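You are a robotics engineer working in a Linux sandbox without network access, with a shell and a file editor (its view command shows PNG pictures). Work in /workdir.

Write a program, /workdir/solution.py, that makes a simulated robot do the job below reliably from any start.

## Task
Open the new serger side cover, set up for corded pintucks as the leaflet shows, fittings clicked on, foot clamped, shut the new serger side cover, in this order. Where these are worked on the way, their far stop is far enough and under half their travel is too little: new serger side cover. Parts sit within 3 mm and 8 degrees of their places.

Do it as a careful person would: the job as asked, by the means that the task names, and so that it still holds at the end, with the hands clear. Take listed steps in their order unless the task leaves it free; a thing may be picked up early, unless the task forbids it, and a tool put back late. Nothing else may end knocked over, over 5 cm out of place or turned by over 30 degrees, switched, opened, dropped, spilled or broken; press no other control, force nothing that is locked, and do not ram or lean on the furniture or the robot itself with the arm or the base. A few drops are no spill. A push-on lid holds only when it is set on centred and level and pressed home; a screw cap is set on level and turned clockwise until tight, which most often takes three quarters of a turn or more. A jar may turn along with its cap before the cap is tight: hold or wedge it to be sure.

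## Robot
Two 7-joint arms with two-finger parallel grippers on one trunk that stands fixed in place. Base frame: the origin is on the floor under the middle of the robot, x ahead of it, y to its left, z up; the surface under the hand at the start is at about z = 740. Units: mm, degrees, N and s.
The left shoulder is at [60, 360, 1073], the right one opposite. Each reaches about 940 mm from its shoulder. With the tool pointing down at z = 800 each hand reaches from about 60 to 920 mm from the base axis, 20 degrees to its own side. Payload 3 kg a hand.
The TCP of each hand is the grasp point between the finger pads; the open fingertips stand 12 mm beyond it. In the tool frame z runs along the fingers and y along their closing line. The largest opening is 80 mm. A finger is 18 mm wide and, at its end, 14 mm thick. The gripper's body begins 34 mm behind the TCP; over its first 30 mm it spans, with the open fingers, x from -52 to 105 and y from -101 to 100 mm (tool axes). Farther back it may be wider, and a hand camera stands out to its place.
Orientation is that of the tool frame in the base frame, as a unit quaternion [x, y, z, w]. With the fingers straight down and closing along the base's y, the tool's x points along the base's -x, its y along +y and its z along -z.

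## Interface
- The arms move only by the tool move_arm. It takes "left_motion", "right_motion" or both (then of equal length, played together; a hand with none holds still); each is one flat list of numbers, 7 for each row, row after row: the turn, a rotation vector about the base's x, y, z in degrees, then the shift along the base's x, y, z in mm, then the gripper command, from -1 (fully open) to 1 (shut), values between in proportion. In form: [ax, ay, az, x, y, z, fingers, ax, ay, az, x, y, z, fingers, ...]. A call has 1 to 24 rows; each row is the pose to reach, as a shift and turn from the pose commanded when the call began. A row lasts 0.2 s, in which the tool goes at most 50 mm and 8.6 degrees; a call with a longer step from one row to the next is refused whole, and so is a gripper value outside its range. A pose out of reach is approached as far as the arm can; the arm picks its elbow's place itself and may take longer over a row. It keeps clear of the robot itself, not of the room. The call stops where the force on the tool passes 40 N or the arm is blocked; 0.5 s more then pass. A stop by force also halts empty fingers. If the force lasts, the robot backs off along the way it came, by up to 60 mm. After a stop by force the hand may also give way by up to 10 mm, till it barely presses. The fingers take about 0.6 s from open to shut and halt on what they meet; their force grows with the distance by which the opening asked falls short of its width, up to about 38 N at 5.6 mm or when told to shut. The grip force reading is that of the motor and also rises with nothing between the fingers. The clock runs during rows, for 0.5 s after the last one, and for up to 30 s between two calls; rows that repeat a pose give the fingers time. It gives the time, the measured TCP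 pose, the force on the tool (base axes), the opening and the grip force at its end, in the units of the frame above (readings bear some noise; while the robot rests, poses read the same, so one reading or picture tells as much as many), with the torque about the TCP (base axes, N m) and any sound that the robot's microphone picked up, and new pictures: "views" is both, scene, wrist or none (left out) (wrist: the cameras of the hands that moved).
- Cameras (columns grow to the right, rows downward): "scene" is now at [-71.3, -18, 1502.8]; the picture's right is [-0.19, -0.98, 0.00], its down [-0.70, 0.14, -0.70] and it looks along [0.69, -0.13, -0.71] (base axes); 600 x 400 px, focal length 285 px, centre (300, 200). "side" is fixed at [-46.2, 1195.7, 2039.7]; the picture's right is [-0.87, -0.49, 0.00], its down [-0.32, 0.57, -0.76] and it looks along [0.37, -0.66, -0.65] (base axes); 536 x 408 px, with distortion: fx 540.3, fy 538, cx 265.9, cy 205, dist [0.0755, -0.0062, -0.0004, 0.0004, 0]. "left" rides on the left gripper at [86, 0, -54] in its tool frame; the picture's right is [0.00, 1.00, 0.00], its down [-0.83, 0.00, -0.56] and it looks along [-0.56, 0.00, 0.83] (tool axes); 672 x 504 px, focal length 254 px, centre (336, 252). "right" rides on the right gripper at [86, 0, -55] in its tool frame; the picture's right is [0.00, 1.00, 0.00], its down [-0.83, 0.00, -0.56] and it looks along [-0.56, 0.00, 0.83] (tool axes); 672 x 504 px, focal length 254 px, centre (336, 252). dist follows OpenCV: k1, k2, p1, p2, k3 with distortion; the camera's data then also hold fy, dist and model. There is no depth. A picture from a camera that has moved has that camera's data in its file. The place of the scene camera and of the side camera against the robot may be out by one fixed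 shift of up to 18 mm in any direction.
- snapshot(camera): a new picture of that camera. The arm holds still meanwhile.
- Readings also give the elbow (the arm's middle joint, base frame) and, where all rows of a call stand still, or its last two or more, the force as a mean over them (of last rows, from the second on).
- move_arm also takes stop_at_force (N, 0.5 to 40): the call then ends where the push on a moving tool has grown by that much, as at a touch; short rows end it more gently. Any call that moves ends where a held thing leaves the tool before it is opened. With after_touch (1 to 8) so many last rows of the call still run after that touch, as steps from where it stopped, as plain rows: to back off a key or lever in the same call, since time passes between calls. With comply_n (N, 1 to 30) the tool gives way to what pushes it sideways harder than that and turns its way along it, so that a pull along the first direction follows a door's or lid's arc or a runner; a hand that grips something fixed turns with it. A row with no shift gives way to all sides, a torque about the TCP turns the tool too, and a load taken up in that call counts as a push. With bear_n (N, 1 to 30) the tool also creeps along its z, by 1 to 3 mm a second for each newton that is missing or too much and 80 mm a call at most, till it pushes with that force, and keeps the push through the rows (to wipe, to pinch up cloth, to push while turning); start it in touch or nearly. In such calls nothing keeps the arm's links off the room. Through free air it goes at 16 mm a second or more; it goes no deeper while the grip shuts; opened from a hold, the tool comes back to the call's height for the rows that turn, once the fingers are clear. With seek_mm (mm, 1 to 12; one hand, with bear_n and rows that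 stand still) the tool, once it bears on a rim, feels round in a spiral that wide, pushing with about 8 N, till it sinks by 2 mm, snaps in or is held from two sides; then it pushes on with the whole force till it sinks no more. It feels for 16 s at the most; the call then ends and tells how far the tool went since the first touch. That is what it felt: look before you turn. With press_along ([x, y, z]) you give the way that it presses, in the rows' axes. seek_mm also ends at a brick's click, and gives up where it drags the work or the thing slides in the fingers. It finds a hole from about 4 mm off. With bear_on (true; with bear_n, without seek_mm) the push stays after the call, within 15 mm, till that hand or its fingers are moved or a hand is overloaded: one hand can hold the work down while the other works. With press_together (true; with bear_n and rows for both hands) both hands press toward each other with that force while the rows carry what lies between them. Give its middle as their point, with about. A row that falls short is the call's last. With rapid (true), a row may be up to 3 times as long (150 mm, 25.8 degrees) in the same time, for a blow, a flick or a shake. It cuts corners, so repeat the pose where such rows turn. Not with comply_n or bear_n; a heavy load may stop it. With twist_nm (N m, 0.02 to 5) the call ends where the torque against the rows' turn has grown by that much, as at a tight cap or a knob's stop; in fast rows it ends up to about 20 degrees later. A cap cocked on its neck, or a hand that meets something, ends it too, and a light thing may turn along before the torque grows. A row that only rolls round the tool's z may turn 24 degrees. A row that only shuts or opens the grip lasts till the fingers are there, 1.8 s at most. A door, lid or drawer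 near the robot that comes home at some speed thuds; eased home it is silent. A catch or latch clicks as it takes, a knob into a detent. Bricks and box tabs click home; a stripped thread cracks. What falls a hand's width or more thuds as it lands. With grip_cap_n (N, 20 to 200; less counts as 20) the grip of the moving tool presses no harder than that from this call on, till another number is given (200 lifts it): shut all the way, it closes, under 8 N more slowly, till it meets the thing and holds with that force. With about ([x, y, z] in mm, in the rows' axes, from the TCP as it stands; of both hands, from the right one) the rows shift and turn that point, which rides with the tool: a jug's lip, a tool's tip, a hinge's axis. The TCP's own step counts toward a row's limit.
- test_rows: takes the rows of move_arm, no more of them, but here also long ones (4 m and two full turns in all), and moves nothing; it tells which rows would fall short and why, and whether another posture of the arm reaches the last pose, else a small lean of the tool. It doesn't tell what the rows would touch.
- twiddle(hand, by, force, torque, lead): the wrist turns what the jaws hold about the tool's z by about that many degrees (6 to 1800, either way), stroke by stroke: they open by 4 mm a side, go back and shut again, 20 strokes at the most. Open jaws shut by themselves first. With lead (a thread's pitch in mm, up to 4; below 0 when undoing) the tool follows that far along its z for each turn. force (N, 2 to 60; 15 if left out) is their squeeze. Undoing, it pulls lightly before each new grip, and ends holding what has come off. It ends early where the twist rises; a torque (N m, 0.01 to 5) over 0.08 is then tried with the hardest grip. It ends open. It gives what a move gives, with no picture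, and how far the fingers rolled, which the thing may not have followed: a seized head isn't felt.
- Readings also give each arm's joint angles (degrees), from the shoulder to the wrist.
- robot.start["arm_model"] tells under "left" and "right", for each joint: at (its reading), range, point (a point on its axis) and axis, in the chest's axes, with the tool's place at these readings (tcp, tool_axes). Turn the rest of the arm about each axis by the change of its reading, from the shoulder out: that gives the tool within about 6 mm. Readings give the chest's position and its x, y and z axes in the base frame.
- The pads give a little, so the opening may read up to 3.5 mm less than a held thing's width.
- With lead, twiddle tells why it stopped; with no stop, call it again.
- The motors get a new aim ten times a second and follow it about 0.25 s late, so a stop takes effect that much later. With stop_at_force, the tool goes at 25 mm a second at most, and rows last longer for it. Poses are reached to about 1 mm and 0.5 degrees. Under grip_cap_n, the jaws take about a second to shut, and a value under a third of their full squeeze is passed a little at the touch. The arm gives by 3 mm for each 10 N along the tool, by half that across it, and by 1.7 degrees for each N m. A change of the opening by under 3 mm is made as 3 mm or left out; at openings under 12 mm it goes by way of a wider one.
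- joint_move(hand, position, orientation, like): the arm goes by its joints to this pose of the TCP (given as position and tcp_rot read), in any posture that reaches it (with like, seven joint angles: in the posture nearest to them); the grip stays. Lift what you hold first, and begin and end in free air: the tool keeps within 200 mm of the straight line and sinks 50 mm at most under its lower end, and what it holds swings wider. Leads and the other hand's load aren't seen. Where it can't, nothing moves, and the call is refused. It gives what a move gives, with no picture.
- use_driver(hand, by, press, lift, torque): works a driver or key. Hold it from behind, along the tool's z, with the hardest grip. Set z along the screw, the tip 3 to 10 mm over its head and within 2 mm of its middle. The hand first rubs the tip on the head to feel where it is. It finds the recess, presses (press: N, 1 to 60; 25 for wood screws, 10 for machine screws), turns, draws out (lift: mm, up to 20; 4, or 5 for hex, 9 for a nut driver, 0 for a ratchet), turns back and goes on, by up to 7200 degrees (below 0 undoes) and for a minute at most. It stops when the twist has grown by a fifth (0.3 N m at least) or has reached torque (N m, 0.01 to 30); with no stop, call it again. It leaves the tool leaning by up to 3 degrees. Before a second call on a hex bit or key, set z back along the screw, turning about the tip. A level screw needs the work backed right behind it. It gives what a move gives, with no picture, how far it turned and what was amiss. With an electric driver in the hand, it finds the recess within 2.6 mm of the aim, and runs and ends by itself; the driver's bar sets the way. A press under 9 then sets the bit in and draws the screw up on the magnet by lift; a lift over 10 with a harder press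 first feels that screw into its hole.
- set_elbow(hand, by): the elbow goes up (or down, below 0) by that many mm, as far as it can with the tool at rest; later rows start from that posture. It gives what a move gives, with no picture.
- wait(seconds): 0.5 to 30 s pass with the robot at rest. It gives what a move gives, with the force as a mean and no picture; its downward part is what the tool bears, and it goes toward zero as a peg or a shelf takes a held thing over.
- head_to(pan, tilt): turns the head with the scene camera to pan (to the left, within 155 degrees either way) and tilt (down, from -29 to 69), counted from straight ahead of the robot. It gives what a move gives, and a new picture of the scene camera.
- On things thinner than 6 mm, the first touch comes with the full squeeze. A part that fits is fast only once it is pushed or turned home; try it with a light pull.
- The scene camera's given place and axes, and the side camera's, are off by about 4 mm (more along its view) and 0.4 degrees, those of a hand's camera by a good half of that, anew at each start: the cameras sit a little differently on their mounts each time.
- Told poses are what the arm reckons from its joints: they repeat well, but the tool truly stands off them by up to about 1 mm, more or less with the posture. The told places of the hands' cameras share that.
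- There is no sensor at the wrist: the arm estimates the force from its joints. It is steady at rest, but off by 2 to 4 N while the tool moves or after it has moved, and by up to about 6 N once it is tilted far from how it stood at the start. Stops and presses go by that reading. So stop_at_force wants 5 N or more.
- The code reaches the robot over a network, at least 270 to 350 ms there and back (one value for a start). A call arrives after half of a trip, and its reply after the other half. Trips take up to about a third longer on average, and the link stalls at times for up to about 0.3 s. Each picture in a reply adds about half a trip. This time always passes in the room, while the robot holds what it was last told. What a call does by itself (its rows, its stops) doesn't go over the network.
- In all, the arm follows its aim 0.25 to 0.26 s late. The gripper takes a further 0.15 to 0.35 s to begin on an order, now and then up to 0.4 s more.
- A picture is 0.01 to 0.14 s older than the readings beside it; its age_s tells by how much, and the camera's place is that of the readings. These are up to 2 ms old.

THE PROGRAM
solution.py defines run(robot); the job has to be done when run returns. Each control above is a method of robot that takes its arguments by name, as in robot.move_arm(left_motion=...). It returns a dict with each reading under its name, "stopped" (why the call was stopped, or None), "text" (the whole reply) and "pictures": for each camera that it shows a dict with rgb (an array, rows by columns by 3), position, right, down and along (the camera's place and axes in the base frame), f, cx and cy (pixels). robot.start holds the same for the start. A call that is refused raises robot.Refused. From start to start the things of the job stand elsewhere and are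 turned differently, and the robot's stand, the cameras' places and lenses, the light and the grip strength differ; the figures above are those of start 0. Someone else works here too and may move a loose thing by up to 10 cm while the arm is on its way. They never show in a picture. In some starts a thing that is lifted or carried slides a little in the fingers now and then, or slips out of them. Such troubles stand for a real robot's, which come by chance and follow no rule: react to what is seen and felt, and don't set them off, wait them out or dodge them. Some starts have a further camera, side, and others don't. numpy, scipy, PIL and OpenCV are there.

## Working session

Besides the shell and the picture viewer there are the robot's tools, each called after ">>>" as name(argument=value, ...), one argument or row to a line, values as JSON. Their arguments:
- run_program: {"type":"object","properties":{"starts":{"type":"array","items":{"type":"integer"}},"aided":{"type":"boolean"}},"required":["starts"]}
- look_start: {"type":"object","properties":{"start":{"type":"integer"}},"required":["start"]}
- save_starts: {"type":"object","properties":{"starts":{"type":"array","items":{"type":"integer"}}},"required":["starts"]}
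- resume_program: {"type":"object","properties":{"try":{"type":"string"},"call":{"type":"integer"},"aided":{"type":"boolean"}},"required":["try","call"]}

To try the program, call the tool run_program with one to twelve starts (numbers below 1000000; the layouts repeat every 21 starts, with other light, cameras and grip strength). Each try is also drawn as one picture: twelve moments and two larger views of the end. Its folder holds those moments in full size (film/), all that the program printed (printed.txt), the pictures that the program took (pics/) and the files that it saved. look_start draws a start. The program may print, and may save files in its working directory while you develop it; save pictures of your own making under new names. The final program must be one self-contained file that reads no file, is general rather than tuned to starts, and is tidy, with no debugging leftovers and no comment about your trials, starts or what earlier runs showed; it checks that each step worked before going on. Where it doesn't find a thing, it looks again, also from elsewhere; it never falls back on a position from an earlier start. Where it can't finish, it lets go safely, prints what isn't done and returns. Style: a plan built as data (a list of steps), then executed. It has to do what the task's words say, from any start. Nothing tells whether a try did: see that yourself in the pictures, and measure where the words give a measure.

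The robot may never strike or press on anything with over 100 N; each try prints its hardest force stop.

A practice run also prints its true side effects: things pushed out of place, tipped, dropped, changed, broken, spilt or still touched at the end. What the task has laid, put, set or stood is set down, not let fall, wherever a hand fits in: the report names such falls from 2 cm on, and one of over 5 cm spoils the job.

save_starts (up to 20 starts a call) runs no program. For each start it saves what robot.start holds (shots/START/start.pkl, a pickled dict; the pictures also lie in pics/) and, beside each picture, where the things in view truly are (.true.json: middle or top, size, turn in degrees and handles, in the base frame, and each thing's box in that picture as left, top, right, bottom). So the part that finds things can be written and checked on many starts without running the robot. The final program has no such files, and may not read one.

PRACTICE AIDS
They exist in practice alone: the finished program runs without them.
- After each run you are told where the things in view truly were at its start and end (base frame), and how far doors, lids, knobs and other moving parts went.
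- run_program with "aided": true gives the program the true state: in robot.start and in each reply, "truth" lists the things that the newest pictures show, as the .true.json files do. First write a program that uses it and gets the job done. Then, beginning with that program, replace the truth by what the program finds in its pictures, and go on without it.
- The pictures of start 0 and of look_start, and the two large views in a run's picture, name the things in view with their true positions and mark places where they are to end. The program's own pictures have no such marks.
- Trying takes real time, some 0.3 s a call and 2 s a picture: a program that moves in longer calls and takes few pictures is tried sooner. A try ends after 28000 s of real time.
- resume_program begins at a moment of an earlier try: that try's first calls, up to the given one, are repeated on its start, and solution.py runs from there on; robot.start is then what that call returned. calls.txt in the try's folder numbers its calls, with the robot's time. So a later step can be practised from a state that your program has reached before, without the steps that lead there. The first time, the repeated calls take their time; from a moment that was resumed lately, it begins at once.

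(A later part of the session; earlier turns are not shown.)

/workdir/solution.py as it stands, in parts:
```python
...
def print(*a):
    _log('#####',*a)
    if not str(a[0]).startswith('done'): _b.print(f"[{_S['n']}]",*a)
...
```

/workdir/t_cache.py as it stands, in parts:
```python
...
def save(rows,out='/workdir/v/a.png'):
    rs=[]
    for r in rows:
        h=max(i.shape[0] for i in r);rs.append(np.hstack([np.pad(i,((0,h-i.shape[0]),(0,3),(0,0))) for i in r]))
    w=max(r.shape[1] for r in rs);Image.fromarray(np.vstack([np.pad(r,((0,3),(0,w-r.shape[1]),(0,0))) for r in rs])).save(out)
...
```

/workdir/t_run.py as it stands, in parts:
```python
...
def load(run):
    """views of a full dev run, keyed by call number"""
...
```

```bash
cd /workdir && cat src/k_job.py; cat devtail.py; cat mk.sh rs.sh lg.sh t_run.py
```

```text
# ---------------------------------------------------------------- the steps

FOOT_READY, FOOT_SEAT = level(-60.8, -70.4, BED, -90), level(-29.5, -70.2, BED, -90)
GUIDE_READY, GUIDE_SEAT = level(-116, -118, BED, -42), level(-74.4, -66.6, 849, -90)
BAR_DEPTH = 35.0


class Job(Worker):
    """Each step raises Trouble unless it has seen, felt or heard that it worked, and may then be begun anew."""

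    def survey(self):
        hands = self.left, self.right
        for hand in hands:
            self.park(hand)
        views = self.look_round(*hands)
        found = calibrate(hands, views)
        missing = self.bench.find_all(views)
        if missing and missing != ["foot"]:
            raise Trouble(f"not found: {', '.join(missing)}")
        self.bench.map_clutter(views, found)

    def inspect(self, *parts):
        """Takes a close look at the foot or the guide with the left hand."""
        hand, known = self.left, next(part for part in parts if part.pose)
        self.open_to(hand, OPEN)
        self.park(self.right)
        outlooks = (placed(pointing(azimuth, tilt), known.pose.p, (35, 0, distance))
                    for distance in (75, 120) for azimuth in (0, -45, -90) for tilt in (0, 15))
        if not any(self.try_travel(hand, outlook) for outlook in outlooks):
            raise Trouble(f"no way to look at the {known.name}")
        view, centre = hand.look(), known.pose.p
        for part in parts:
            if not (part.pose and self.bench.measure(part, [view]) or self.bench.find(part, [view], around(centre, 130, 2))):
                part.pose = None
                raise Trouble(f"the {part.name} isn't to be seen")
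        return view

    def see_at_plate(self, hand, part):
        """Measures the foot or the guide against the needle plate. Returns its pose on the serger."""
        self.open_to(hand, OPEN)
        self.travel(hand, self.on_serger(-115, -70, 925, 0, 0, (0, 0, 0)))
        view = hand.look()
        self.bench.find_plate(view)
        starts = [part.pose.shifted(by * self.bench.plate.R[:, 0]) for by in (0, -3, 3, -7)]
        score, part.pose = best_fit([view], part.kind.shape, starts, (3, 3, 0, 0, 0, 4), reaches=(6, 4, 2, 1.5))
        if score < 0.55:
            part.pose = None
            raise Trouble(f"the {part.name} isn't where it was put")
        return self.bench.plate.inverse() @ part.pose

    def bring_to_bed(self, part, grasp, opening, place):
        """Lays the foot or the guide ready on the bed."""
        hand, pose, place = self.left, part.pose @ grasp, self.bench.serger @ place
        self.open_to(hand, opening)
        self.travel(hand, pose.shifted(45 * Z), [pose])
        hand.go_exactly(hand.aim)
        self.take(hand, part, pose)
        hand.must_go(pose.shifted(45 * Z), step=10)
        goal = place @ self.hold.pose.inverse()
        self.travel(hand, goal.backed(25).shifted(5 * Z), [goal])
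        self.set_down(goal, 9, 4)
        self.let_go(part.kind.gap + 10, hand.pose.backed(25).shifted(5 * Z))
        part.pose = place
        self.see_at_plate(hand, part)

    def lay_foot(self):
        foot = self.parts["foot"]
        self.inspect(*(part for part in (self.parts["guide"], foot) if part.loose))
        low = -2.0 if TABLE + 10 < foot.pose.p[2] < BED - 10 else 1.0
        self.bring_to_bed(foot, placed(pointing(90, 30), vec(0, -8, low), PAD_TIP), 34, FOOT_READY)

    def lay_guide(self):
        guide = self.parts["guide"]
        self.inspect(guide)
        self.bring_to_bed(guide, GUIDE.grasp(3.5 * X, 0, 30), 22, GUIDE_READY)

    def cover_grasp(self, angle):
        handle = self.bench.cover_frame(angle).at((-29.5, 5.5, 83))
        return placed(pointing(self.bench.serger.yaw + 90, angle / 5 - 80), handle, (7, 0, 8))

    def swing_cover(self, angle):
        hand, start, heard = self.left, self.bench.cover, len(self.rig.sounds)
        arc = [self.cover_grasp(a) for a in np.linspace(start, angle + 3, int(abs(angle - start) / 2) + 2)]
        self.open_to(hand, 56)
        self.travel(hand, arc[0].backed(45), arc)
        with self.reaching_in(hand):
            hand.touch(arc[0], 5, 9)
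            self.close_on(hand, "cover's handle", 40)
            hand.play(arc[1:] + arc[-1:])
            for beyond in range(1, -11, -2) if angle == 0 else ():
                if self.rig.heard(heard) or not hand.go(self.cover_grasp(beyond), step=1.5):
                    break
            self.bench.cover = float(min(np.arange(0, COVER_TRAVEL + 1),
                                         key=lambda a: np.linalg.norm(self.cover_grasp(a).p - hand.pose.p)))
            if hand.gap < 30 or abs(self.bench.cover - angle) > 4 or angle == 0 and not self.rig.heard(heard):
                raise Trouble("the cover hasn't come along")
        self.bench.cover = angle

    def slide_foot(self):
        foot, serger = self.parts["foot"], self.bench.serger
        grasp, back = placed(pointing(90, 48), vec(0, -16, 1.3), PAD_TIP), serger.R @ vec(-25, 0, 15)
        hand = self.handiest([serger @ FOOT_READY @ grasp, serger @ FOOT_SEAT @ grasp])
        self.see_at_plate(hand, foot)
        pose, goal = foot.pose @ grasp, self.bench.plate @ FOOT_SEAT @ grasp
        for _ in range(4):
            self.open_to(hand, 30)
            self.travel(hand, pose.shifted(back), [pose])
            hand.go_exactly(pose.shifted(4 * Z), step=8)
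            hand.touch(pose.shifted(-4 * Z), 1)
            lift = (hand.pose.p[2] - pose.p[2] + 0.3) * Z
            with self.reaching_in(hand, goal.shifted(back)):
                hand.go_exactly(pose.shifted(lift))
                self.close_on(hand, "foot", FOOT.gap)
                if np.linalg.norm(goal.p - pose.p) > 22:
                    hand.go_exactly(goal.shifted(lift - 20 * serger.R[:, 0]), step=2, stop_at_force=15)
                hand.go_exactly(goal.shifted(lift), step=1.5, stop_at_force=15)
            foot.pose = serger @ FOOT_SEAT
            error = FOOT_SEAT.p - self.see_at_plate(hand, foot).p
            if (np.abs(error[:2]) < (0.8, 1.1)).all():
                return
            pose, goal = goal, goal.shifted(serger.R @ (error * (1, 1, 0)))
        raise Trouble("the foot doesn't come to its place under the presser bar")

    def lever_push(self, angle, lift=0.0):
        u, _, z = Pose(LEVER_PIVOT, turn(Y, -angle)).at((-23, 0, 0))
        return self.on_serger(u - 10, 37.2, z + 8 + lift, 90, -78, (-9, 0, 12))

    def clamp_foot(self):
        hand, aside = self.left, 35 * self.bench.serger.R[:, 1]
        self.open_to(hand, 0)
        self.travel(hand, self.lever_push(0, 12).shifted(aside), [self.lever_push(0), self.lever_push(60)])
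        hand.go_exactly(self.lever_push(0, 6), step=6, stop_at_force=9)
        heard = len(self.rig.sounds)
        with self.reaching_in(hand, self.lever_push(45, 6), self.lever_push(45, 8).shifted(aside)):
            hand.play([self.lever_push(angle) for angle in range(0, 41, 3)])
            for angle in range(45, 90, 6):
                clicked = self.rig.heard(heard)
                if not hand.go(self.lever_push(angle), step=1.3) or clicked:
                    break
        if not self.rig.heard(heard):
            raise Trouble("the lever hasn't clicked down")
        self.parts["foot"].loose = False
        if np.linalg.norm((self.see_at_plate(self.right, self.parts["foot"]).p - FOOT_SEAT.p)[:2]) > 1.5:
            raise Trouble("the foot has been pushed from its place")

    @staticmethod
    def tube_grasp(guide, height):
        return guide @ placed(pointing(90, 40), vec(4, -1, height), PAD_TIP)

    def drop_in_guide(self):
        """Takes the guide by its tube, the only grip that has room at the pocket, and lowers it in."""
        hand, guide = self.right, self.parts["guide"]
        pose, seat = self.tube_grasp(guide.pose, 6), self.bench.plate @ GUIDE_SEAT
        self.open_to(hand, 14)
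        self.travel(hand, pose.shifted(25 * Z), [pose, self.tube_grasp(seat, 16), self.tube_grasp(seat, 6)])
        hand.go_exactly(pose.shifted(12 * Z), step=8)
        hand.must_go(pose.shifted(3 * Z), step=4)
        hand.touch(pose.shifted(-4 * Z), 0.7, 5)
        height = 6.6 + hand.pose.p[2] - pose.p[2]
        with self.reaching_in(hand, pose.shifted(25 * Z)):
            if abs(height - 6.4) > 2.5:
                raise Trouble("the fingers don't come down beside the guide's tube")
            hand.go(self.tube_grasp(guide.pose, height))
            self.close_on(hand, "guide", 9.5)
            self.hold = Hold(hand, guide)
        goal = self.tube_grasp(seat, height)
        hand.must_go(hand.aim.shifted(4 * Z), goal.shifted(10 * Z), step=9)
        for offset in ((0, 0), (-1.2, 0), (1.2, 0), (0, 1.2), (0, -1.2), (-2.4, 0), (2.4, 0)):
            if self.set_down(goal.shifted(seat.R @ vec(*offset[::-1], 0)), 7) < 3.5:
                break
        self.let_go(15, hand.pose.shifted(22 * Z))

    def seat_guide(self):
        hand, guide = self.right, self.parts["guide"]
        self.see_at_plate(hand, guide)
        self.drop_in_guide()
        hand.grip(0)
        snapped = self.press_on(hand, placed(pointing(self.bench.serger.yaw, 40), guide.pose.at((4, 0, 15.3)), PAD_TIP))
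        guide.pose = self.bench.plate @ GUIDE_SEAT
        if np.linalg.norm(self.see_at_plate(hand, guide).p - GUIDE_SEAT.p) > 2 or not snapped:
            raise Trouble("the guide hasn't snapped in")
        guide.loose = False

    def mount(self, names, pin, height, snaps=False):
        """Puts one of the named parts on a pin."""
        parts = [self.parts[name] for name in names if self.parts[name].loose]
        part = None
        while part not in parts:
            part, legs = self.chooser().next_move(parts, self.bench.seat(pin, height))
            for take, leave in legs:
                snapped = self.carry(part, take, leave, snaps and leave.spot.ground[0] == f"pin {pin}")
        if snaps and not snapped:
            raise Trouble(f"the {part.name} hasn't snapped on")
        part.loose = False

    def in_mast(self, askew, rise=0.0):
        return Spot(self.bench.serger @ level(*MAST, MAST_TOP - BAR_DEPTH, 90 + askew), ("mast",), rise)

    def raise_bar(self):
        bar = self.parts["bar"]
        masts = [self.in_mast(askew, BAR_DEPTH + 20) for askew in sorted(range(-180, 180, 20), key=abs)]
        take, leave = self.chooser().fixed_carry(bar, [(grasp, mast) for mast in masts for grasp in BAR_GRASPS])
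        hand, mast = take.hand, leave.spot
        self.pick(bar, take)
        self.travel(hand, leave.pose.shifted(mast.rise * Z), [leave.pose])
        for offset in (0 * Z, *rings((2.5, 0), count=5)):
            self.hold.check()
            goal = mast.pose.shifted(offset) @ self.hold.pose.inverse()
            if -4 < self.set_down(goal, mast.rise - 10, 7) < 8:
                self.let_go(BAR.opening, hand.pose.backed(45))
                return self.confirm(hand, bar, mast.pose)
            hand.must_go(goal.shifted(mast.rise * Z), step=10)
        raise Trouble("the thread bar doesn't go into the mast")

    def bar_askew(self):
        return wrapped(self.parts["bar"].located().pose.yaw - self.bench.serger.yaw - 90)

    def turn_bar(self):
        bar = self.parts["bar"]
        for _ in range(6):
            if abs(self.bar_askew()) < 3:
                return
            masts = [self.in_mast(share * self.bar_askew()) for share in (0, 0.3, 0.55, 0.75)]
            take, leave = self.chooser().fixed_carry(bar, [(grasp, mast) for mast in masts for grasp in BAR_GRASPS])
            hand, pose = take.hand, self.approach(bar, take)
            angle = wrapped(leave.spot.pose.yaw - bar.pose.yaw)
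            arc = [bar.pose @ level(0, 0, 0, part) @ bar.pose.inverse() @ pose
                   for part in np.linspace(0, angle, int(abs(angle) / 4) + 2)]
            with self.reaching_in(hand):
                hand.touch(pose, 6, 9)
                self.close_on(hand, "thread bar", BAR.gap)
                hand.play(arc + arc[-1:])
                place = bar.pose @ level(0, 0, 0, wrapped(heading(hand.pose.R[:, 2]) - heading(pose.R[:, 2])))
            self.confirm(hand, bar, place)
        raise Trouble("the thread bar doesn't come round")

    def click_bar(self):
        hand, bar = self.right, self.parts["bar"]
        crown = bar.located().pose.at((0, 0, 177))
        tops = (placed(pointing(azimuth + 180, tilt), crown, (-9, 0, 12))
                for tilt in (-50, -65, -35) for azimuth in self.bench.serger.yaw + vec(0, 20, 40, -20))
        self.open_to(hand, 0)
        top = next((top for top in tops if self.try_travel(hand, top.shifted(25 * Z), [top])), None)
        if top is None or not self.press_on(hand, top):
            raise Trouble("the thread bar hasn't snapped in")
        bar.loose = False
        self.try_travel(hand, hand.aim.backed(60))
        self.confirm(hand, bar, bar.pose)
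        if abs(self.bar_askew()) > 7:
            raise Trouble("the thread bar has snapped in askew")

    def stand_clear(self):
        for hand in (self.left, self.right):
            self.park(hand)


# ---------------------------------------------------------------- the plan

HOLDERS = ("holder 1", "holder 2", "holder 3")
PLAN = [
    ("look the table over", Job.survey),
    ("lay the foot ready on the needle plate", Job.lay_foot),
    ("lay the guide ready on the bed", Job.lay_guide),
    ("open the side cover", Job.swing_cover, COVER_TRAVEL),
    ("slide the foot under the presser bar", Job.slide_foot),
    ("clamp the foot with the lever", Job.clamp_foot),
    ("click the guide into its pocket", Job.seat_guide),
    ("put a cone holder on the middle pin", Job.mount, HOLDERS, 1, DECK),
    ("put a cone holder on the left pin", Job.mount, HOLDERS, 0, DECK),
    ("put a cone holder on the right pin", Job.mount, HOLDERS, 2, DECK),
    ("put the yellow cone on the middle pin", Job.mount, ["yellow cone"], 1, DECK + 4),
    ("put the orange cone on the left pin", Job.mount, ["orange cone"], 0, DECK + 4),
    ("put the blue cone on the right pin", Job.mount, ["blue cone"], 2, DECK + 4),
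    ("put the cord reel on the front pin", Job.mount, ["reel"], 3, DECK),
    ("click the cap on over the reel", Job.mount, ["cap"], 3, DECK + 36, True),
    ("stand the thread bar in the mast", Job.raise_bar),
    ("turn the bar's long arm to the left", Job.turn_bar),
    ("click the bar home", Job.click_bar),
    ("shut the side cover", Job.swing_cover, 0.0),
    ("take the hands clear", Job.stand_clear)]
TRIES = 5


def carry_out(job, title, action, *arguments):
    """Does one step, beginning anew after each trouble. False if it can't be done."""
    for attempt in range(TRIES):
        try:
            if attempt:
                job.recover()
            action(job, *arguments)
            print(f"done: {title}")
            return True
        except Trouble as trouble:
            print(f"trouble: {title}: {trouble}")
    return False


def run(robot):
    job = Job(robot)
    for number, step in enumerate(PLAN):
        if not carry_out(job, *step):
            for action in (job.recover, job.stand_clear):
                with contextlib.suppress(Trouble):
                    action()
            print("not done:", "; ".join(title for title, *_ in PLAN[number:]))
            return


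# ---- dev logging
import pickle as _pickle, time as _time, traceback as _tb, builtins as _b
_LOG=open('log.txt','w');_VIEWS=[];_S={'n':0,'job':None}
def _r(x,n=1): return np.round(np.asarray(x,float),n).tolist()
def _log(*a):
    j=_S['job'];_b.print(f"[{_S['n']} t{j.rig.reply.get('time',0):.0f}]" if j else '',*a,file=_LOG,flush=True)
def print(*a):
    _log('#####',*a)
    if not str(a[0]).startswith('done'): _b.print(f"[{_S['n']}]",*a)
def tilt_of(R): return math.degrees(math.atan2(-R[2, 0], -R[2, 2]))
Hand.azimuth=lambda self,R: self.middle + wrapped(heading(R[:, 1]) - 90.0 - self.middle)
def _loc(p):
    F=_S['job'].bench.serger
    return _r(F.local(p) if F else p)
def _pp(P):
    if P is None: return None
    F=_S['job'].bench.serger
    return f"{_loc(P.p)} yaw {wrapped(P.yaw-(F.yaw if F else 0)):.1f} lean {math.degrees(math.acos(min(1,abs(P.R[2,2])))):.1f}"
def _wrap(cls,name,post):
    f=getattr(cls,name)
    def g(self,*a,**k):
        t=_time.process_time();out=f(self,*a,**k);post(self,out,_time.process_time()-t,*a,**k);return out
    setattr(cls,name,g)
_call=Rig.call
def _c(self,control,**k):
    n=len(self.sounds);_S['n']+=1
    try: out=_call(self,control,**k)
    except Trouble as t:
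        h=self.left if k.get('hand')=='left' else self.right;_log('  REFUSED',str(t)[:70],_r(h.pose.p,0),_r(h.joints,0),_r(k.get('position',0),0),_r(k.get('like',0),0));raise
    if self.halt or len(self.sounds)>n or control not in('move_arm','joint_move') or 'seek_mm' in k:
        h=self.left if 'left_motion' in k or k.get('hand')=='left' else self.right
        _log('  call',control,h.side,_loc(h.pose.p),'F',_r(h.force),'gap',h.gap,self.sounds[n:],(self.halt or '')[:90],[l for l in out['text'].splitlines() if l.split(':')[0].split('_')[0].split()[0] not in('left','right','time','chest','head','stopped','heard')][:3] if 'seek_mm' in k else '')
    return out
Rig.call=_c
def _look(h,v,t):
    _VIEWS.append(dict(n=_S['n'],side=h.side,tool=(h.pose.p,h.pose.R),gap=h.gap,truth=h.rig.reply.get('truth')));_log('  look',h.side,_loc(h.pose.p),f'az {h.azimuth(h.pose.R):.0f} tilt {tilt_of(h.pose.R):.0f} gap {h.gap}')
_wrap(Hand,'look',_look)
_wrap(Hand,'touch',lambda h,o,t,*a,**k:_log('  touch short',_r(o),_loc(h.pose.p)))
_wrap(Hand,'press',lambda h,o,t,*a,**k:_log('  press',o,_loc(h.pose.p)))
_wrap(Hand,'grip',lambda h,o,t,*a,**k:_log('  grip',a,h.gap))
_wrap(Hand,'plan',lambda h,o,t,s,g,*a,**k:(o is None or t>2) and _log('  plan',h.side,_loc(g.p),f'az {h.azimuth(g.R):.0f} tilt {tilt_of(g.R):.0f}',o and (len(o),sum(x[2] for x in o)),f'{t:.1f}s',_r(h.joints,0)))
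_wrap(Worker,'set_down',lambda w,o,t,*a,**k:_log('  set_down height',_r(o)))
_wrap(Worker,'feel_in',lambda w,o,t,*a,**k:_log('  feel_in height',_r(o)))
_wrap(Bench,'find',lambda b,o,t,p,*a,**k:_log('  find',p.name,o,_pp(p.pose),f'{t:.1f}s'))
_wrap(Bench,'find_serger',lambda b,o,t,*a,**k:_log('  serger',b.serger and (_r(b.serger.p),_r(b.serger.yaw,2))))
_meas=Bench.measure
def _m(b,p,views,*a,**k):
    before=p.pose;o=_meas(b,p,views,*a,**k)
    import sys
    if sys._getframe(1).f_code.co_name!='review' or not o: _log('  measure',sys._getframe(1).f_code.co_name,p.name,o,_pp(p.pose),'by',_r(p.pose.p-before.p),_r(fit(views,p.kind.shape,p.pose,(0,)*6,reaches=(2,))[1],2))
    return o
Bench.measure=_m
_chk=Hold.check
def _ck(h):
    s=h.pose;_VIEWS[-1]['next_hold']=(s.p,s.R);o=_chk(h);_VIEWS[-1]['hold']=(h.part.name,s.p,s.R)
    if h.pose is not s: _log('  SLID in hand',_r(h.pose.p-s.p),_r(rotation_vector(h.pose.R@s.R.T)))
    return o
Hold.check=_ck
_wrap(Job,'see_at_plate',lambda j,o,t,h,p:_log('  at plate',p.name,_r(o.p),_r(o.yaw)))
_wrap(Chooser,'fixed_carry',lambda c,o,t,p,*a:_log('  fixed',p.name,o[0].hand.side,'grasp',_r(p.pose.local(o[0].pose.p),0),_r(o[0].pose.R[:,2]@p.pose.R,2),'to',_pp(o[1].spot.pose),_r([o[0].score,o[1].score],0),f'{t:.0f}s'))
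_wrap(Bench,'find_plate',lambda b,o,t,v:_log('  plate',_pp(b.plate)))
_wrap(Chooser,'next_move',lambda c,o,t,*a:_log('  move',o[0].name,[(a.hand.side,round(tilt_of(a.pose.R)),round(a.hand.azimuth(a.pose.R)),round(a.score),_r(a.loaded,0),round(a.hand.azimuth(b.pose.R)),round(b.score),b.spot.ground[0],b.spot.short) for a,b in o[1]],f'{t:.0f}s'))
_play=Hand.play
def _p(h,poses,**k):
    q0=h.joints;q=h.chain.follow(poses,q0);q=q[0,-1] if len(q) else None
    o=_play(h,poses,**k)
    if o and (q is None or np.abs(q-h.joints).max()>4): _log('  JOINTS',h.side,len(poses),_r(q0,0),'->',_r(h.joints,0),'model',q is not None and _r(q,0))
    return o
Hand.play=_p
_wrap(Hand,'take_route',lambda h,o,t,s,r:np.abs(h.joints-r[-1].posture).max()>4 and _log('  ROUTE END',h.side,_r(h.joints,0),'planned',_r(r[-1].posture,0)))
import zlib as _z, base64 as _b64
_RESUME=None
def _flat(x):
    if isinstance(x,Pose): return ('POSE',x.p.tolist(),x.R.tolist())
    if isinstance(x,Part): return ('PART',x.name)
    if isinstance(x,Hand): return ('HAND',x.side)
    if isinstance(x,dict): return {k:_flat(v) for k,v in x.items()}
    if type(x) in (list,tuple): return type(x)(_flat(v) for v in x)
    return x
def _unflat(x,j):
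    if type(x) is tuple and x and type(x[0]) is str and x[0] in('POSE','PART','HAND'): return Pose(*x[1:]) if x[0]=='POSE' else j.parts[x[1]] if x[0]=='PART' else getattr(j,x[1])
    if isinstance(x,dict): return {k:_unflat(v,j) for k,v in x.items()}
    if type(x) in (list,tuple): return type(x)(_unflat(v,j) for v in x)
    return x
_rel=Relief.__init__
def _ri(s,cells,heights): _rel(s,cells,heights);s.heights=heights
Relief.__init__=_ri
def _save(j,title):
    b=j.bench;pick=lambda o,*no:_flat({k:v for k,v in vars(o).items() if k not in no})
    st=dict(n=_S['n'],title=title,bench=pick(b,'parts','clutter','bare'),bare=None if b.bare is None else np.uint8(np.minimum(b.bare,255)),heights=b.clutter and np.int16(b.clutter[0].heights),
            parts={k:pick(p,'kind') for k,p in j.parts.items()},hands={h.side:_flat(dict(correction=h.correction,opening=h.opening,aim=h.aim,load=h.load)) for h in (j.left,j.right)},
            hold=j.hold and pick(j.hold,'leave'),model={k:j.rig.robot.start.get(k) for k in('arm_model','chest position','chest axes')})
    open(f"state_{_S['n']}.b64",'w').write(_b64.b64encode(_z.compress(_pickle.dumps(st))).decode())
def _restore(j,st):
    vars(j.bench).update(_unflat(st['bench'],j));j.bench.bare=None if st['bare'] is None else st['bare']*1.0
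    if len(st['heights']): j.bench.clutter=[Relief(grid(*REACH,10),st['heights']*1.0)]
    for k,v in st['parts'].items(): vars(j.parts[k]).update(_unflat(v,j))
    for k,v in st['hands'].items(): vars(getattr(j,k)).update(_unflat(v,j))
    if st['hold']: j.hold=Hold.__new__(Hold);vars(j.hold).update(_unflat(st['hold'],j))
    _S['n']=st['n']
_co=carry_out
def carry_out(job,title,*a):
    if _RESUME and not _S.get('on') and title!=_RESUME['title']: return True
    _S['on']=True;_S['title']=title;_save(job,title);return _co(job,title,*a)
_rec=Job.recover
def _rc(j,*a): _save(j,_S.get('title'));return _rec(j,*a)
Job.recover=_rc
_init=Job.__init__
def _i(self,robot):
    if _RESUME: robot.start.update({k:v for k,v in _RESUME['model'].items() if k not in robot.start})
    _init(self,robot);_S['job']=self
    if _RESUME: _restore(self,_RESUME)
Job.__init__=_i
_run=run
def run(robot):
    try: _run(robot)
    except Exception: _b.print(_tb.format_exc()[-900:]);_log(_tb.format_exc())
    j=_S['job'];F=j.bench.serger
    _pickle.dump(dict(views=_VIEWS,corr={h.side:(h.correction.p,h.correction.R) for h in (j.left,j.right)},serger=F and (F.p,F.R)),open('views.pkl','wb'))
    _b.print('calls',_S['n'],'cpu',round(_time.process_time()))
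#!/bin/bash
cd /workdir; if [ "$1" = final ]; then cat src/*.py > solution.py; else cat src/*.py devtail.py > solution.py; fi; python -m py_compile solution.py && python -m pyflakes solution.py 2>/dev/null | head; wc -l solution.py
#!/bin/bash
# rs.sh RUN_startS N [exp.py] : solution.py that resumes the program's state at call N
cd /workdir; (cat src/*.py devtail.py; echo "_RESUME=_pickle.loads(_z.decompress(_b64.b64decode('$(cat runs/$1/state_$2.b64)')))"; [ -n "$3" ] && cat $3) > solution.py; python -m py_compile solution.py && python -m pyflakes solution.py 2>/dev/null | head -5; wc -c solution.py
#!/bin/bash
# lg.sh RUN START [from] [to] : dev log between call numbers
awk -v a=${3:-0} -v b=${4:-99999} '{n=substr($1,2)+0; if($1!~/^\[/||(n>=a&&n<=b))print}' /workdir/runs/$1_start$2/log.txt | grep -v "ROUTE\|grip (" | uniq | awk '{k=$3 $4; if($3=="plan"&&k==p){c++; if(c>1)next} else c=0; p=k; print}' | cut -c1-${W:-180} | head -${N:-70}
from t_fit import *
def load(run):
    """views of a full dev run, keyed by call number"""
    import re
    d=[x for x in glob.glob(f'/workdir/runs/{run}*') if os.path.isdir(x)][0]
    s=int(d.split('start')[1]);rig=Rig(Fake(s%21))
    P=pickle.load(open(d+'/views.pkl','rb'))
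    for h in (rig.left,rig.right): h.correction=Pose(*P['corr'][h.side])
    fs=sorted(glob.glob(d+'/pics/*_left.png')+glob.glob(d+'/pics/*_right.png'))[2:]
    assert len(fs)==len(P['views']),(len(fs),len(P['views']))
    class L(dict):
        def __missing__(self,n):
            k=[i for i,v in enumerate(P['views']) if v['n']==n][0];v=P['views'][k]
            self[n]=load_view(rig,fs[k],v['gap'],Pose(*v['tool']));self[n].truth=v.get('truth');self[n].name=str(n);return self[n]
    V=L();V.ns=[v['n'] for v in P['views']]
    return rig,V,(Pose(*P['serger']) if P['serger'] else None),s
```

```bash
cd /workdir && ls runs | tail -12; ls runs/038_start3 | head -30; cat t_fit.py dev.py | head -90; cat t_bar.py; cat runs/038_start3/printed.txt | tail -30
```

```text
032_start1
033_start0
033_start1
034_start0
035_start0
035_start1
036_start1
037_start1
038_start0
038_start1
038_start2
038_start3
calls.txt
film
film.png
log.txt
pics
printed.txt
solution.py
state_0.b64
state_107.b64
state_133.b64
state_147.b64
state_181.b64
state_201.b64
state_220.b64
state_239.b64
state_258.b64
state_276.b64
state_293.b64
state_31.b64
state_317.b64
state_341.b64
state_359.b64
state_392.b64
state_423.b64
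state_455.b64
state_486.b64
state_63.b64
state_95.b64
views.pkl
from t_cache import *
SHAPES={'holder':HOLDER.shape,'reel':REEL.shape,'cap':CAP.shape,'foot':FOOT.shape,'guide':GUIDE.shape,'stand':STAND.shape,**{c:cone_kind(c).shape for c in ('orange','yellow','blue')}}
def overlay(v,shape,pose,half=40,s=4,gain=1.0,found=True):
    c=v.project(pose.at(np.vstack([p for _,p in shape.pieces] or [shape.edges.reshape(-1,3)]))).mean(0).round().astype(int)
    M=np.array([[s,0,-(c[0]-half)*s],[0,s,-(c[1]-half)*s]],float)
    im=cv2.warpAffine(np.uint8(np.clip(v.raw/v.white*220*gain,0,255)),M,(2*half*s,2*half*s),flags=cv2.INTER_CUBIC)
    for col,spots,n in shape.outline(v,pose):
        px=v.project(pose.at(spots))
        if not len(px): continue
        off,clear=edges_near(v,col,px,n,2)
        for p,o,k in zip(px,off,clear):
            q=M@np.r_[p,1];cv2.circle(im,tuple(int(round(x)) for x in q),1 if s>3 else 0,(0,255,0) if k and abs(o)<1.2 else (255,0,255),-1)
    cv2.putText(im,getattr(v,'name',''),(2,10),0,0.35,(255,255,0))
    return im
KIND={'cone holder':'holder','cord reel':'reel','reel cap':'cap','corded tuck foot':'foot','pintuck guide':'guide'}
def truth(s,vs=None):
    out=[]
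    for t in things(s):
        if t['name'] in KIND: out.append((KIND[t['name']],level(*t['centre'][:2],t['foot_top_z'][0],t['yaw'])))
        if t['name']=='thread bar':
            B=level(*t['centre'][:2],740,t['yaw']+180);out.append(('stand',Pose(B.at((-40,-6.5,0)),B.R)))
        if t['name']=='serger cone':
            p=level(*t['centre'][:2],740)
            k=max(('orange','yellow','blue'),key=lambda c:sum(v.tinted(c,p.at((0,0,50))) for v in vs)) if vs else 'cone'
            out.append((k,p))
    return out
if __name__=='__main__':
    import time
    for run in RUNS:
        rig,vs,s=cached(run);line=[]
        for k,p in sorted(truth(s,vs),key=lambda t:t[0]):
            o=k in('foot','guide','stand')
            q,sh=fit(vs,SHAPES[k],p.shifted(vec(3,-3,0)),(10,10,0,0,0,10*o))
            d=q.p-p.p;line.append(f"{k[:3]}({d[0]:.1f},{d[1]:.1f}{f',{wrapped(q.yaw-p.yaw):.0f}' if o else ''}){support(sh)*100:.0f}")
        print(s,' '.join(line))
import sys,glob,pickle,json
sys.path.insert(0,'/workdir')
def source(): return ''.join(open(f).read() for f in sorted(glob.glob('/workdir/src/*.py')))
import os
if open('/workdir/built.py').read()!=source():
    open(f'/workdir/built.{os.getpid()}','w').write(source());os.replace(f'/workdir/built.{os.getpid()}','/workdir/built.py')
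from built import *
class Fake:
    class Refused(Exception):pass
    def __init__(s,n): s.start=pickle.load(open(f'/workdir/shots/{n}/start.pkl','rb'))
def things(s):
    th={}
    for f in sorted(glob.glob(f'/workdir/shots/{s}/pics/*.true.json')):
        for t in json.load(open(f))['things']: th.setdefault((t['name'],tuple(t['centre'])),t)
    return list(th.values())
def true_frame(s):
    p=[t for t in things(s) if 'side cover' in t['name']][0]['pivot'];return level(p[0],p[1],0,20)
import os
from PIL import Image
def picture(png):
    c=json.load(open(png[:-4]+'.json'));c['rgb']=np.array(Image.open(png).convert('RGB'));return c
def load_view(rig,png,gap=80,tool=None):
    h=rig.left if png.endswith('left.png') else rig.right
    c=picture(png);h.gap=gap
    cam=Pose(c['position'],Rotation.from_matrix(np.array([c[n] for n in ('right','down','along')]).T).as_matrix())
    h.pose=tool or cam@HAND_CAMERA.inverse()
    v=View(h,c);v.name=os.path.basename(png)[:-4];return v
def survey_views(run,n=12):
    s=int(run.split('start')[1]);rig=Rig(Fake(s%21))
    fs=sorted(glob.glob(f'/workdir/runs/{run}/pics/*_left.png')+glob.glob(f'/workdir/runs/{run}/pics/*_right.png'))[:n]
    P=pickle.load(open(f'/workdir/runs/{run}/poses.pkl','rb'))
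    return rig,[load_view(rig,f,p[3],Pose(p[1],p[2])) for f,p in zip(fs[2:],P)],s%21
def show(c): return np.round(np.r_[c.p,rotation_vector(c.R)],2)
def tilt_of(R): return math.degrees(math.atan2(-R[2, 0], -R[2, 2]))
Hand.azimuth=lambda self,R: self.middle + wrapped(heading(R[:, 1]) - 90.0 - self.middle)
from t_choose import *
def done_bench(s):
    b=bench_of(s);b.cover=55
    for n,(pin,h) in {'holder 1':(0,DECK),'holder 2':(1,DECK),'holder 3':(2,DECK),'orange cone':(0,DECK+4),'yellow cone':(1,DECK+4),'blue cone':(2,DECK+4),'reel':(3,DECK),'cap':(3,DECK+36)}.items():
        b.parts[n].pose=b.serger@level(*PINS[pin],h);b.parts[n].loose=False
    return b
if __name__=='__main__':
  for s in map(int,sys.argv[1:]):
    rig=Rig(Fake(s));b=done_bench(s);t0=time.time();bar=b.parts['bar']
    masts=[Spot(b.serger@level(*MAST,MAST_TOP-35,90+by),('mast',),57) for by in sorted(range(-180,180,20),key=abs)]
    try:
        take,leave=Chooser(b,(rig.right,rig.left)).fixed_carry(bar,[(g,m) for m in masts for g in BAR_GRASPS])
        g=bar.pose.inverse()@take.pose
        print(s,take.hand.side,'x',round(g.p[0]),'angle',round(heading(g.R[:,2])),'yup',round(g.R[2,1]),'az',round(heading(take.pose.R[:,2])),round(heading(leave.pose.R[:,2])),'yawerr',round(wrapped(leave.spot.pose.yaw-110)),round(take.score),round(leave.score),f'{time.time()-t0:.0f}s',flush=True)
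    except Trouble as t: print(s,t)
[359] trouble: stand the thread bar in the mast: the bar has slipped out of the fingers
[392] trouble: stand the thread bar in the mast: the bar isn't to be seen
[423] trouble: stand the thread bar in the mast: the bar isn't to be seen
[455] trouble: stand the thread bar in the mast: the bar isn't to be seen
[486] trouble: stand the thread bar in the mast: the bar isn't to be seen
[520] not done: stand the thread bar in the mast; turn the bar's long arm to the left; click the bar home; shut the side cover; take the hands clear
calls 520 cpu 89
```

View /workdir/start0/pics/000_scene.png

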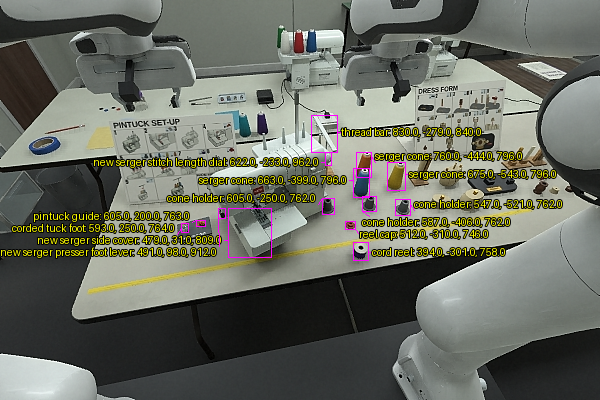

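```bash
cd /workdir && export OMP_NUM_THREADS=1; for s in 0 2 3; do echo "== $s"; grep -n "fixed" runs/038_start$s/log.txt | head -2; done; N=40 ./lg.sh 038 3 340 360; N=30 ./lg.sh 038 2 340 375
```

```text
== 0
270:[419 t866]   fixed bar right grasp [-81.0, -1.0, 174.0] [0.87, 0.5, 0.0] to [98.0, -278.8, 1109.0] yaw 50.0 lean 0.0 [12.0, 12.0] 1s
== 2
244:[369 t755]   fixed bar right grasp [-81.0, 1.0, 173.0] [0.97, -0.26, 0.0] to [98.0, -278.8, 1109.0] yaw 90.0 lean 0.0 [12.0, 12.0] 0s
== 3
243:[341 t728]   fixed bar right grasp [-81.0, -0.0, 174.0] [1.0, 0.0, 0.0] to [98.0, -278.8, 1109.0] yaw 90.0 lean 0.0 [12.0, 12.0] 0s
[341 t728]   look right [54.8, -339.3, 1056.7] az 85 tilt 10 gap 31.2
[341 t728]   measure confirm cap True [55.7, -338.7, 985.0] yaw 0.0 lean 0.0 by [0.6, 1.4, 0.0] [0.9]
[341 t728] ##### done: click the cap on over the reel
[341 t728]   fixed bar right grasp [-81.0, -0.0, 174.0] [1.0, 0.0, 0.0] to [98.0, -278.8, 1109.0] yaw 90.0 lean 0.0 [12.0, 12.0] 0s
[346 t738]   look right [15.3, -533.3, 963.4] az 124 tilt -178 gap 26.2
[348 t740]   look right [58.6, -524.4, 923.3] az 133 tilt -169 gap 26.2
[348 t740]   measure approach bar True [182.8, -500.5, 750.0] yaw 12.6 lean 1.3 by [1.5, -3.1, 0.0] [0.56]
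[348 t740]   measure approach bar True [183.1, -499.7, 750.0] yaw 11.8 lean 0.6 by [-0.0, 0.9, 0.0] [0.71, 0.58]
[349 t744]   touch short 0.9 [105.7, -514.4, 924.5]
[353 t752]   look right [97.8, -359.2, 1337.9] az 10 tilt -10 gap 7.0
[353 t752]   SLID in hand [5.6, -5.7, -0.8] [3.8, -1.2, 0.1]
[356 t758]   call move_arm right [104.5, -369.9, 1287.2] F [2.0, 0.2, 2.4] gap 0.0 ['heard: thud'] stopped in row 11 (right hand): the held thing left the tool; the commanded pose 
[357 t760]   touch short 0.6 [104.3, -369.7, 1275.6]
[357 t760]   set_down height -6.8
[359 t764]   look right [104.8, -369.8, 1337.7] az 203 tilt -179 gap 0.0
[359 t764] ##### trouble: stand the thread bar in the mast: the bar has slipped out of the fingers
[340 t700]   look right [54.5, -342.8, 1059.8] az -70 tilt -60 gap 40.9
[343 t707]   call move_arm right [54.1, -344.0, 988.7] F [-0.1, 0.5, 2.9] gap 40.9 [] stopped in row 19 (right hand): the force on the tool changed by as much as was asked; the 
[343 t707]   touch short 2.8 [54.1, -344.0, 988.7]
[343 t707]   set_down height -0.3
[346 t712]   look right [54.4, -343.7, 1059.4] az -70 tilt -61 gap 52.9
[346 t712]   measure confirm reel True [54.4, -340.3, 949.0] yaw 0.0 lean 0.0 by [-0.1, -0.6, 0.0] [0.87]
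[346 t712] ##### done: put the cord reel on the front pin
[346 t712]   move cap [('right', 10, 55, 12, [[0.0, 0.0, 160.0]], 85, 11, 'pin 3', 0.0)] 0s
[350 t721]   look right [-241.8, -290.2, 907.7] az 55 tilt 10 gap 31.1
[352 t724]   look right [-242.1, -290.7, 812.2] az 55 tilt 10 gap 31.1
[352 t724]   measure approach cap True [-241.1, -289.6, 740.0] yaw -20.1 lean 0.0 by [0.2, 0.4, 0.0] [0.99]
[352 t724]   measure approach cap True [-241.3, -289.7, 740.0] yaw -20.1 lean 0.0 by [-0.1, -0.2, 0.0] [1.0, 0.99]
[353 t727]   touch short 0.8 [-242.3, -289.9, 758.1]
[359 t740]   look right [54.2, -340.5, 1037.4] az 85 tilt 10 gap 19.0
[361 t744]   call move_arm right [54.3, -340.5, 1004.8] F [0.5, -1.4, 1.5] gap 19.0 [] stopped in row 10 (right hand): the force on the tool changed by as much as was asked; the 
[361 t744]   touch short 4.6 [54.3, -340.5, 1004.8]
[361 t744]   set_down height 1.6
[365 t750]   call move_arm right [54.5, -340.4, 1003.4] F [-3.5, -2.0, 16.0] gap 19.0 ['heard: snap']  
[366 t751]   press True [54.5, -340.4, 1003.4]
[369 t755]   look right [54.2, -340.4, 1058.1] az 85 tilt 10 gap 31.1
[369 t755]   measure confirm cap True [54.9, -339.0, 985.0] yaw 0.0 lean 0.0 by [-0.1, 0.8, 0.0] [0.93]
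[369 t755] ##### done: click the cap on over the reel
[369 t755]   fixed bar right grasp [-81.0, 1.0, 173.0] [0.97, -0.26, 0.0] to [98.0, -278.8, 1109.0] yaw 90.0 lean 0.0 [12.0, 12.0] 0s
[374 t765]   look right [-32.9, -573.2, 965.5] az -47 tilt 32 gap 26.0
```

```bash
cd /workdir && export OMP_NUM_THREADS=1; cat > t_tmp.py <<'E'
from t_run import *
ims=[]
for run,ns in (('038_start3',[348,353]),('038_start2',None)):
    rig,V,F,s=load(run)
    if ns is None: ns=[n for n in V.ns if n>374][:2]
    print(run,ns)
    ims.append(np.hstack([V[n].raw for n in ns]))
Image.fromarray(np.vstack(ims)).save('v/a.png')
E
python t_tmp.py; N=14 ./lg.sh 038 2 375 400
```

```text
038_start3 [348, 353]
038_start2 [376, 382]
[376 t767]   look right [11.5, -581.0, 925.2] az -47 tilt 32 gap 26.0
[376 t767]   measure approach bar True [134.6, -580.7, 750.0] yaw 8.6 lean 0.6 by [0.0, -0.3, 0.0] [0.77]
[376 t767]   measure approach bar True [135.3, -580.9, 750.0] yaw 6.0 lean 0.5 by [0.7, -0.0, 0.0] [0.82, 0.76]
[377 t770]   touch short 0.8 [55.7, -587.5, 924.1]
[382 t780]   look right [97.3, -359.4, 1337.5] az 74 tilt 69 gap 8.1
[385 t787]   call move_arm right [96.5, -360.9, 1282.9] F [1.5, 2.2, 1.8] gap 8.1 [] stopped in row 14 (right hand): the force on the tool changed by as much as was asked; the 
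[386 t788]   call move_arm right [96.1, -360.8, 1282.9] F [2.2, 2.5, 1.0] gap 8.1 [] stopped in row 3 (right hand): the force on the tool changed by as much as was asked; the  
[386 t788]   touch short 7.7 [96.1, -360.8, 1282.9]
[386 t788]   set_down height 0.7
[389 t792]   look right [83.8, -404.0, 1282.2] az 119 tilt 114 gap 26.0
[389 t792]   measure confirm bar True [97.8, -278.5, 1109.0] yaw 90.2 lean 0.0 by [-0.3, 0.3, 0.0] [0.85]
[389 t792] ##### done: stand the thread bar in the mast
[389 t792] ##### done: turn the bar's long arm to the left
[397 t811]   call move_arm right [93.9, -279.0, 1301.6] F [1.5, 0.0, 0.8] gap 0.0 [] stopped in row 10 (right hand): the force on the tool changed by as much as was asked; the 
```

View /workdir/v/a.png

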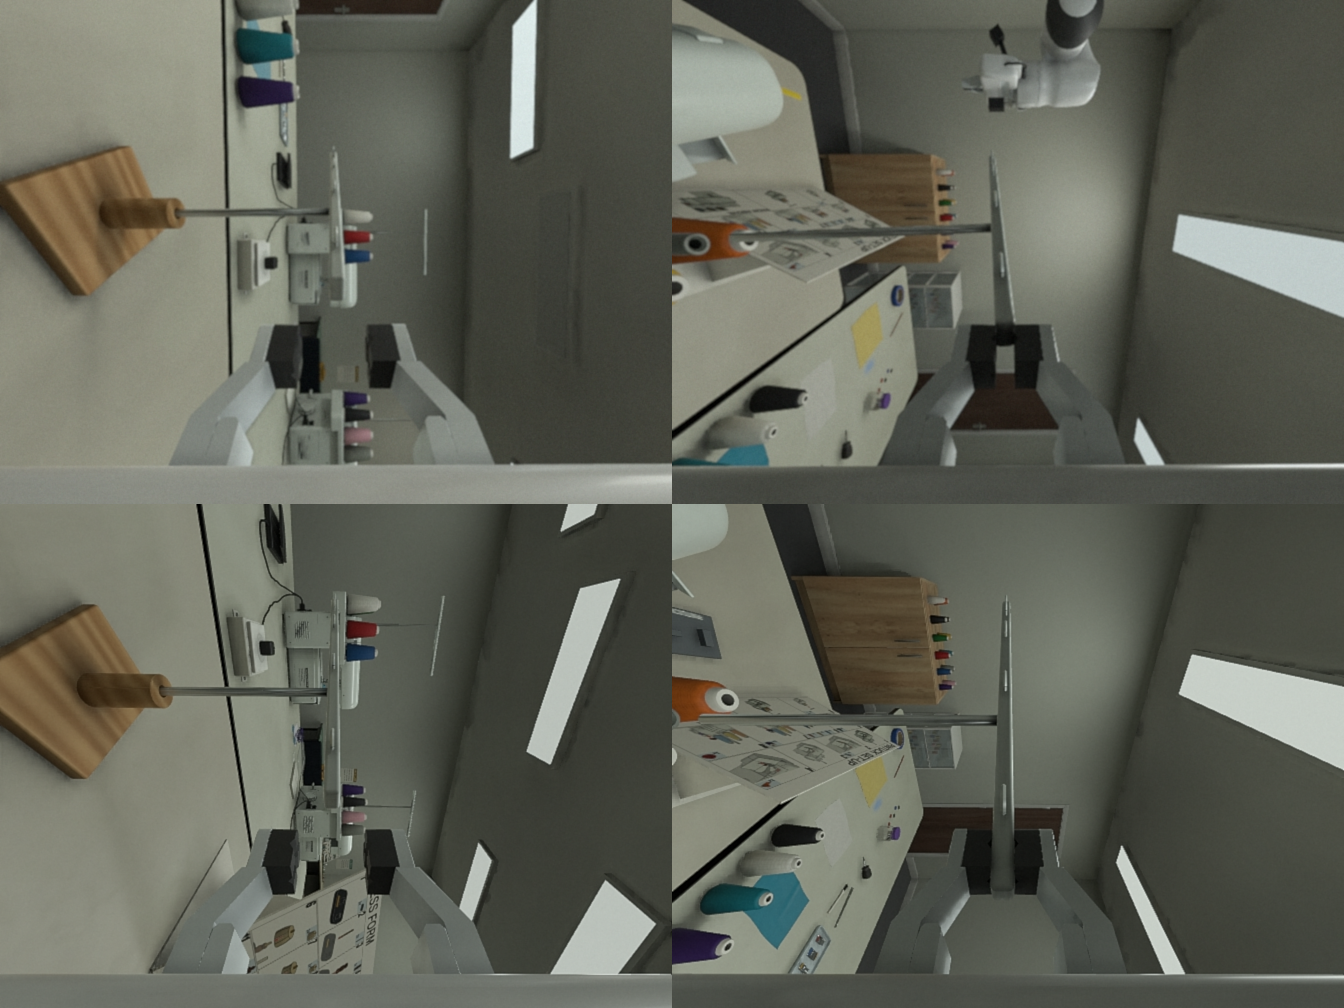

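```bash
cd /workdir && grep -n "^\[34[89]\|^\[35[0-3]" runs/038_start3/log.txt | cut -c1-150; sed -n '348,357p' runs/038_start3/calls.txt | cut -c1-220; python - <<'E'
import json,glob
f=sorted(glob.glob('/workdir/shots/3/pics/*.true.json'))[0]
for t in json.load(open(f))['things']: print({k:v for k,v in t.items() if k!='box'})
E
```

```text
246:[348 t740]   look right [58.6, -524.4, 923.3] az 133 tilt -169 gap 26.2
247:[348 t740]   measure approach bar True [182.8, -500.5, 750.0] yaw 12.6 lean 1.3 by [1.5, -3.1, 0.0] [0.56]
248:[348 t740]   measure approach bar True [183.1, -499.7, 750.0] yaw 11.8 lean 0.6 by [-0.0, 0.9, 0.0] [0.71, 0.58]
249:[349 t744]   touch short 0.9 [105.7, -514.4, 924.5]
250:[350 t745]   grip (0,) 7.8
251:[353 t752]   look right [97.8, -359.2, 1337.9] az 10 tilt -10 gap 7.0
252:[353 t752]   SLID in hand [5.6, -5.7, -0.8] [3.8, -1.2, 0.1]
348 743.6 s move_arm
349 745.4 s move_arm
350 747.9 s move_arm
351 751.2 s joint_move
352 752.4 s move_arm
353 754.1 s move_arm
354 755.4 s move_arm
355 758.3 s move_arm
356 760.0 s move_arm
357 762.5 s move_arm
{'name': 'new serger side cover', 'centre': [429.0, 81.0, 809.0], 'handles': [[437.0, 116.0, 841.0]], 'moves': 'turns', 'axis': [-0.94, -0.34, 0.0], 'pivot': [468.0, 120.0, 758.0], 'now': -0.0, 'shut_open': [0.0, 55.0]}
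{'name': 'corded tuck foot', 'centre': [478.0, 272.0, 764.0], 'size': [19.0, 42.0, 8.0], 'yaw': -122.0, 'tilt': 0, 'foot_top_z': [760.0, 768.0]}
{'name': 'cone holder', 'centre': [499.0, -298.0, 762.0], 'size': [50.0, 50.0, 44.0], 'yaw': -96.0, 'tilt': 0, 'foot_top_z': [740.0, 784.0]}
{'name': 'serger cone', 'centre': [642.0, -386.0, 796.0], 'size': [55.0, 55.0, 112.0], 'yaw': -89.0, 'tilt': 0, 'foot_top_z': [740.0, 852.0]}
{'name': 'cone holder', 'centre': [561.0, -380.0, 762.0], 'size': [50.0, 50.0, 44.0], 'yaw': -75.0, 'tilt': 0, 'foot_top_z': [740.0, 784.0]}
{'name': 'serger cone', 'centre': [734.0, -401.0, 796.0], 'size': [55.0, 55.0, 112.0], 'yaw': -70.0, 'tilt': 0, 'foot_top_z': [740.0, 852.0]}
{'name': 'cone holder', 'centre': [445.0, -494.0, 762.0], 'size': [50.0, 50.0, 44.0], 'yaw': -65.0, 'tilt': 0, 'foot_top_z': [740.0, 784.0]}
{'name': 'serger cone', 'centre': [618.0, -256.0, 796.0], 'size': [55.0, 55.0, 112.0], 'yaw': -93.0, 'tilt': 0, 'foot_top_z': [740.0, 852.0]}
{'name': 'cord reel', 'centre': [509.0, -195.0, 758.0], 'size': [42.0, 42.0, 36.0], 'yaw': -55.0, 'tilt': 0, 'foot_top_z': [740.0, 776.0]}
{'name': 'pintuck guide', 'centre': [455.0, 227.0, 763.0], 'size': [30.0, 12.0, 15.0], 'yaw': -122.0, 'tilt': 0, 'foot_top_z': [756.0, 771.0]}
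{'name': 'reel cap', 'centre': [459.0, -369.0, 746.0], 'size': [34.0, 34.0, 12.0], 'yaw': -85.0, 'tilt': 0, 'foot_top_z': [740.0, 752.0]}
{'name': 'thread bar', 'centre': [840.0, -259.0, 840.0], 'size': [260.0, 27.0, 176.0], 'yaw': -148.0, 'tilt': 1, 'foot_top_z': [750.0, 929.0]}
{'name': 'new serger stitch length dial', 'centre': [572.0, -183.0, 962.0], 'handles': [[573.0, -187.0, 962.0]], 'moves': 'turns', 'axis': [-0.34, 0.94, 0.0], 'pivot': [568.0, -172.0, 962.0], 'now': 90.0, 'shut_open': [0.0, 180.0]}
{'name': 'new serger hem selector', 'centre': [521.0, -132.0, 964.0], 'handles': [[520.0, -132.0, 964.0]], 'moves': 'slides', 'axis': [0.0, 0.0, 1.0], 'now': -0.0, 'shut_open': [0.0, 14.0]}
{'name': 'new serger presser foot lever', 'centre': [441.0, 148.0, 912.0], 'handles': [[434.0, 146.0, 911.0]], 'moves': 'turns', 'axis': [0.34, -0.94, 0.0], 'pivot': [455.0, 154.0, 912.0], 'now': 0.0, 'shut_open': [0.0, 50.0]}
{'name': 'new serger presser bar', 'centre': [500.0, 57.0, 898.0], 'moves': 'slides', 'axis': [0.0, 0.0, -1.0], 'now': 0.0, 'shut_open': [0.0, 7.0]}
```

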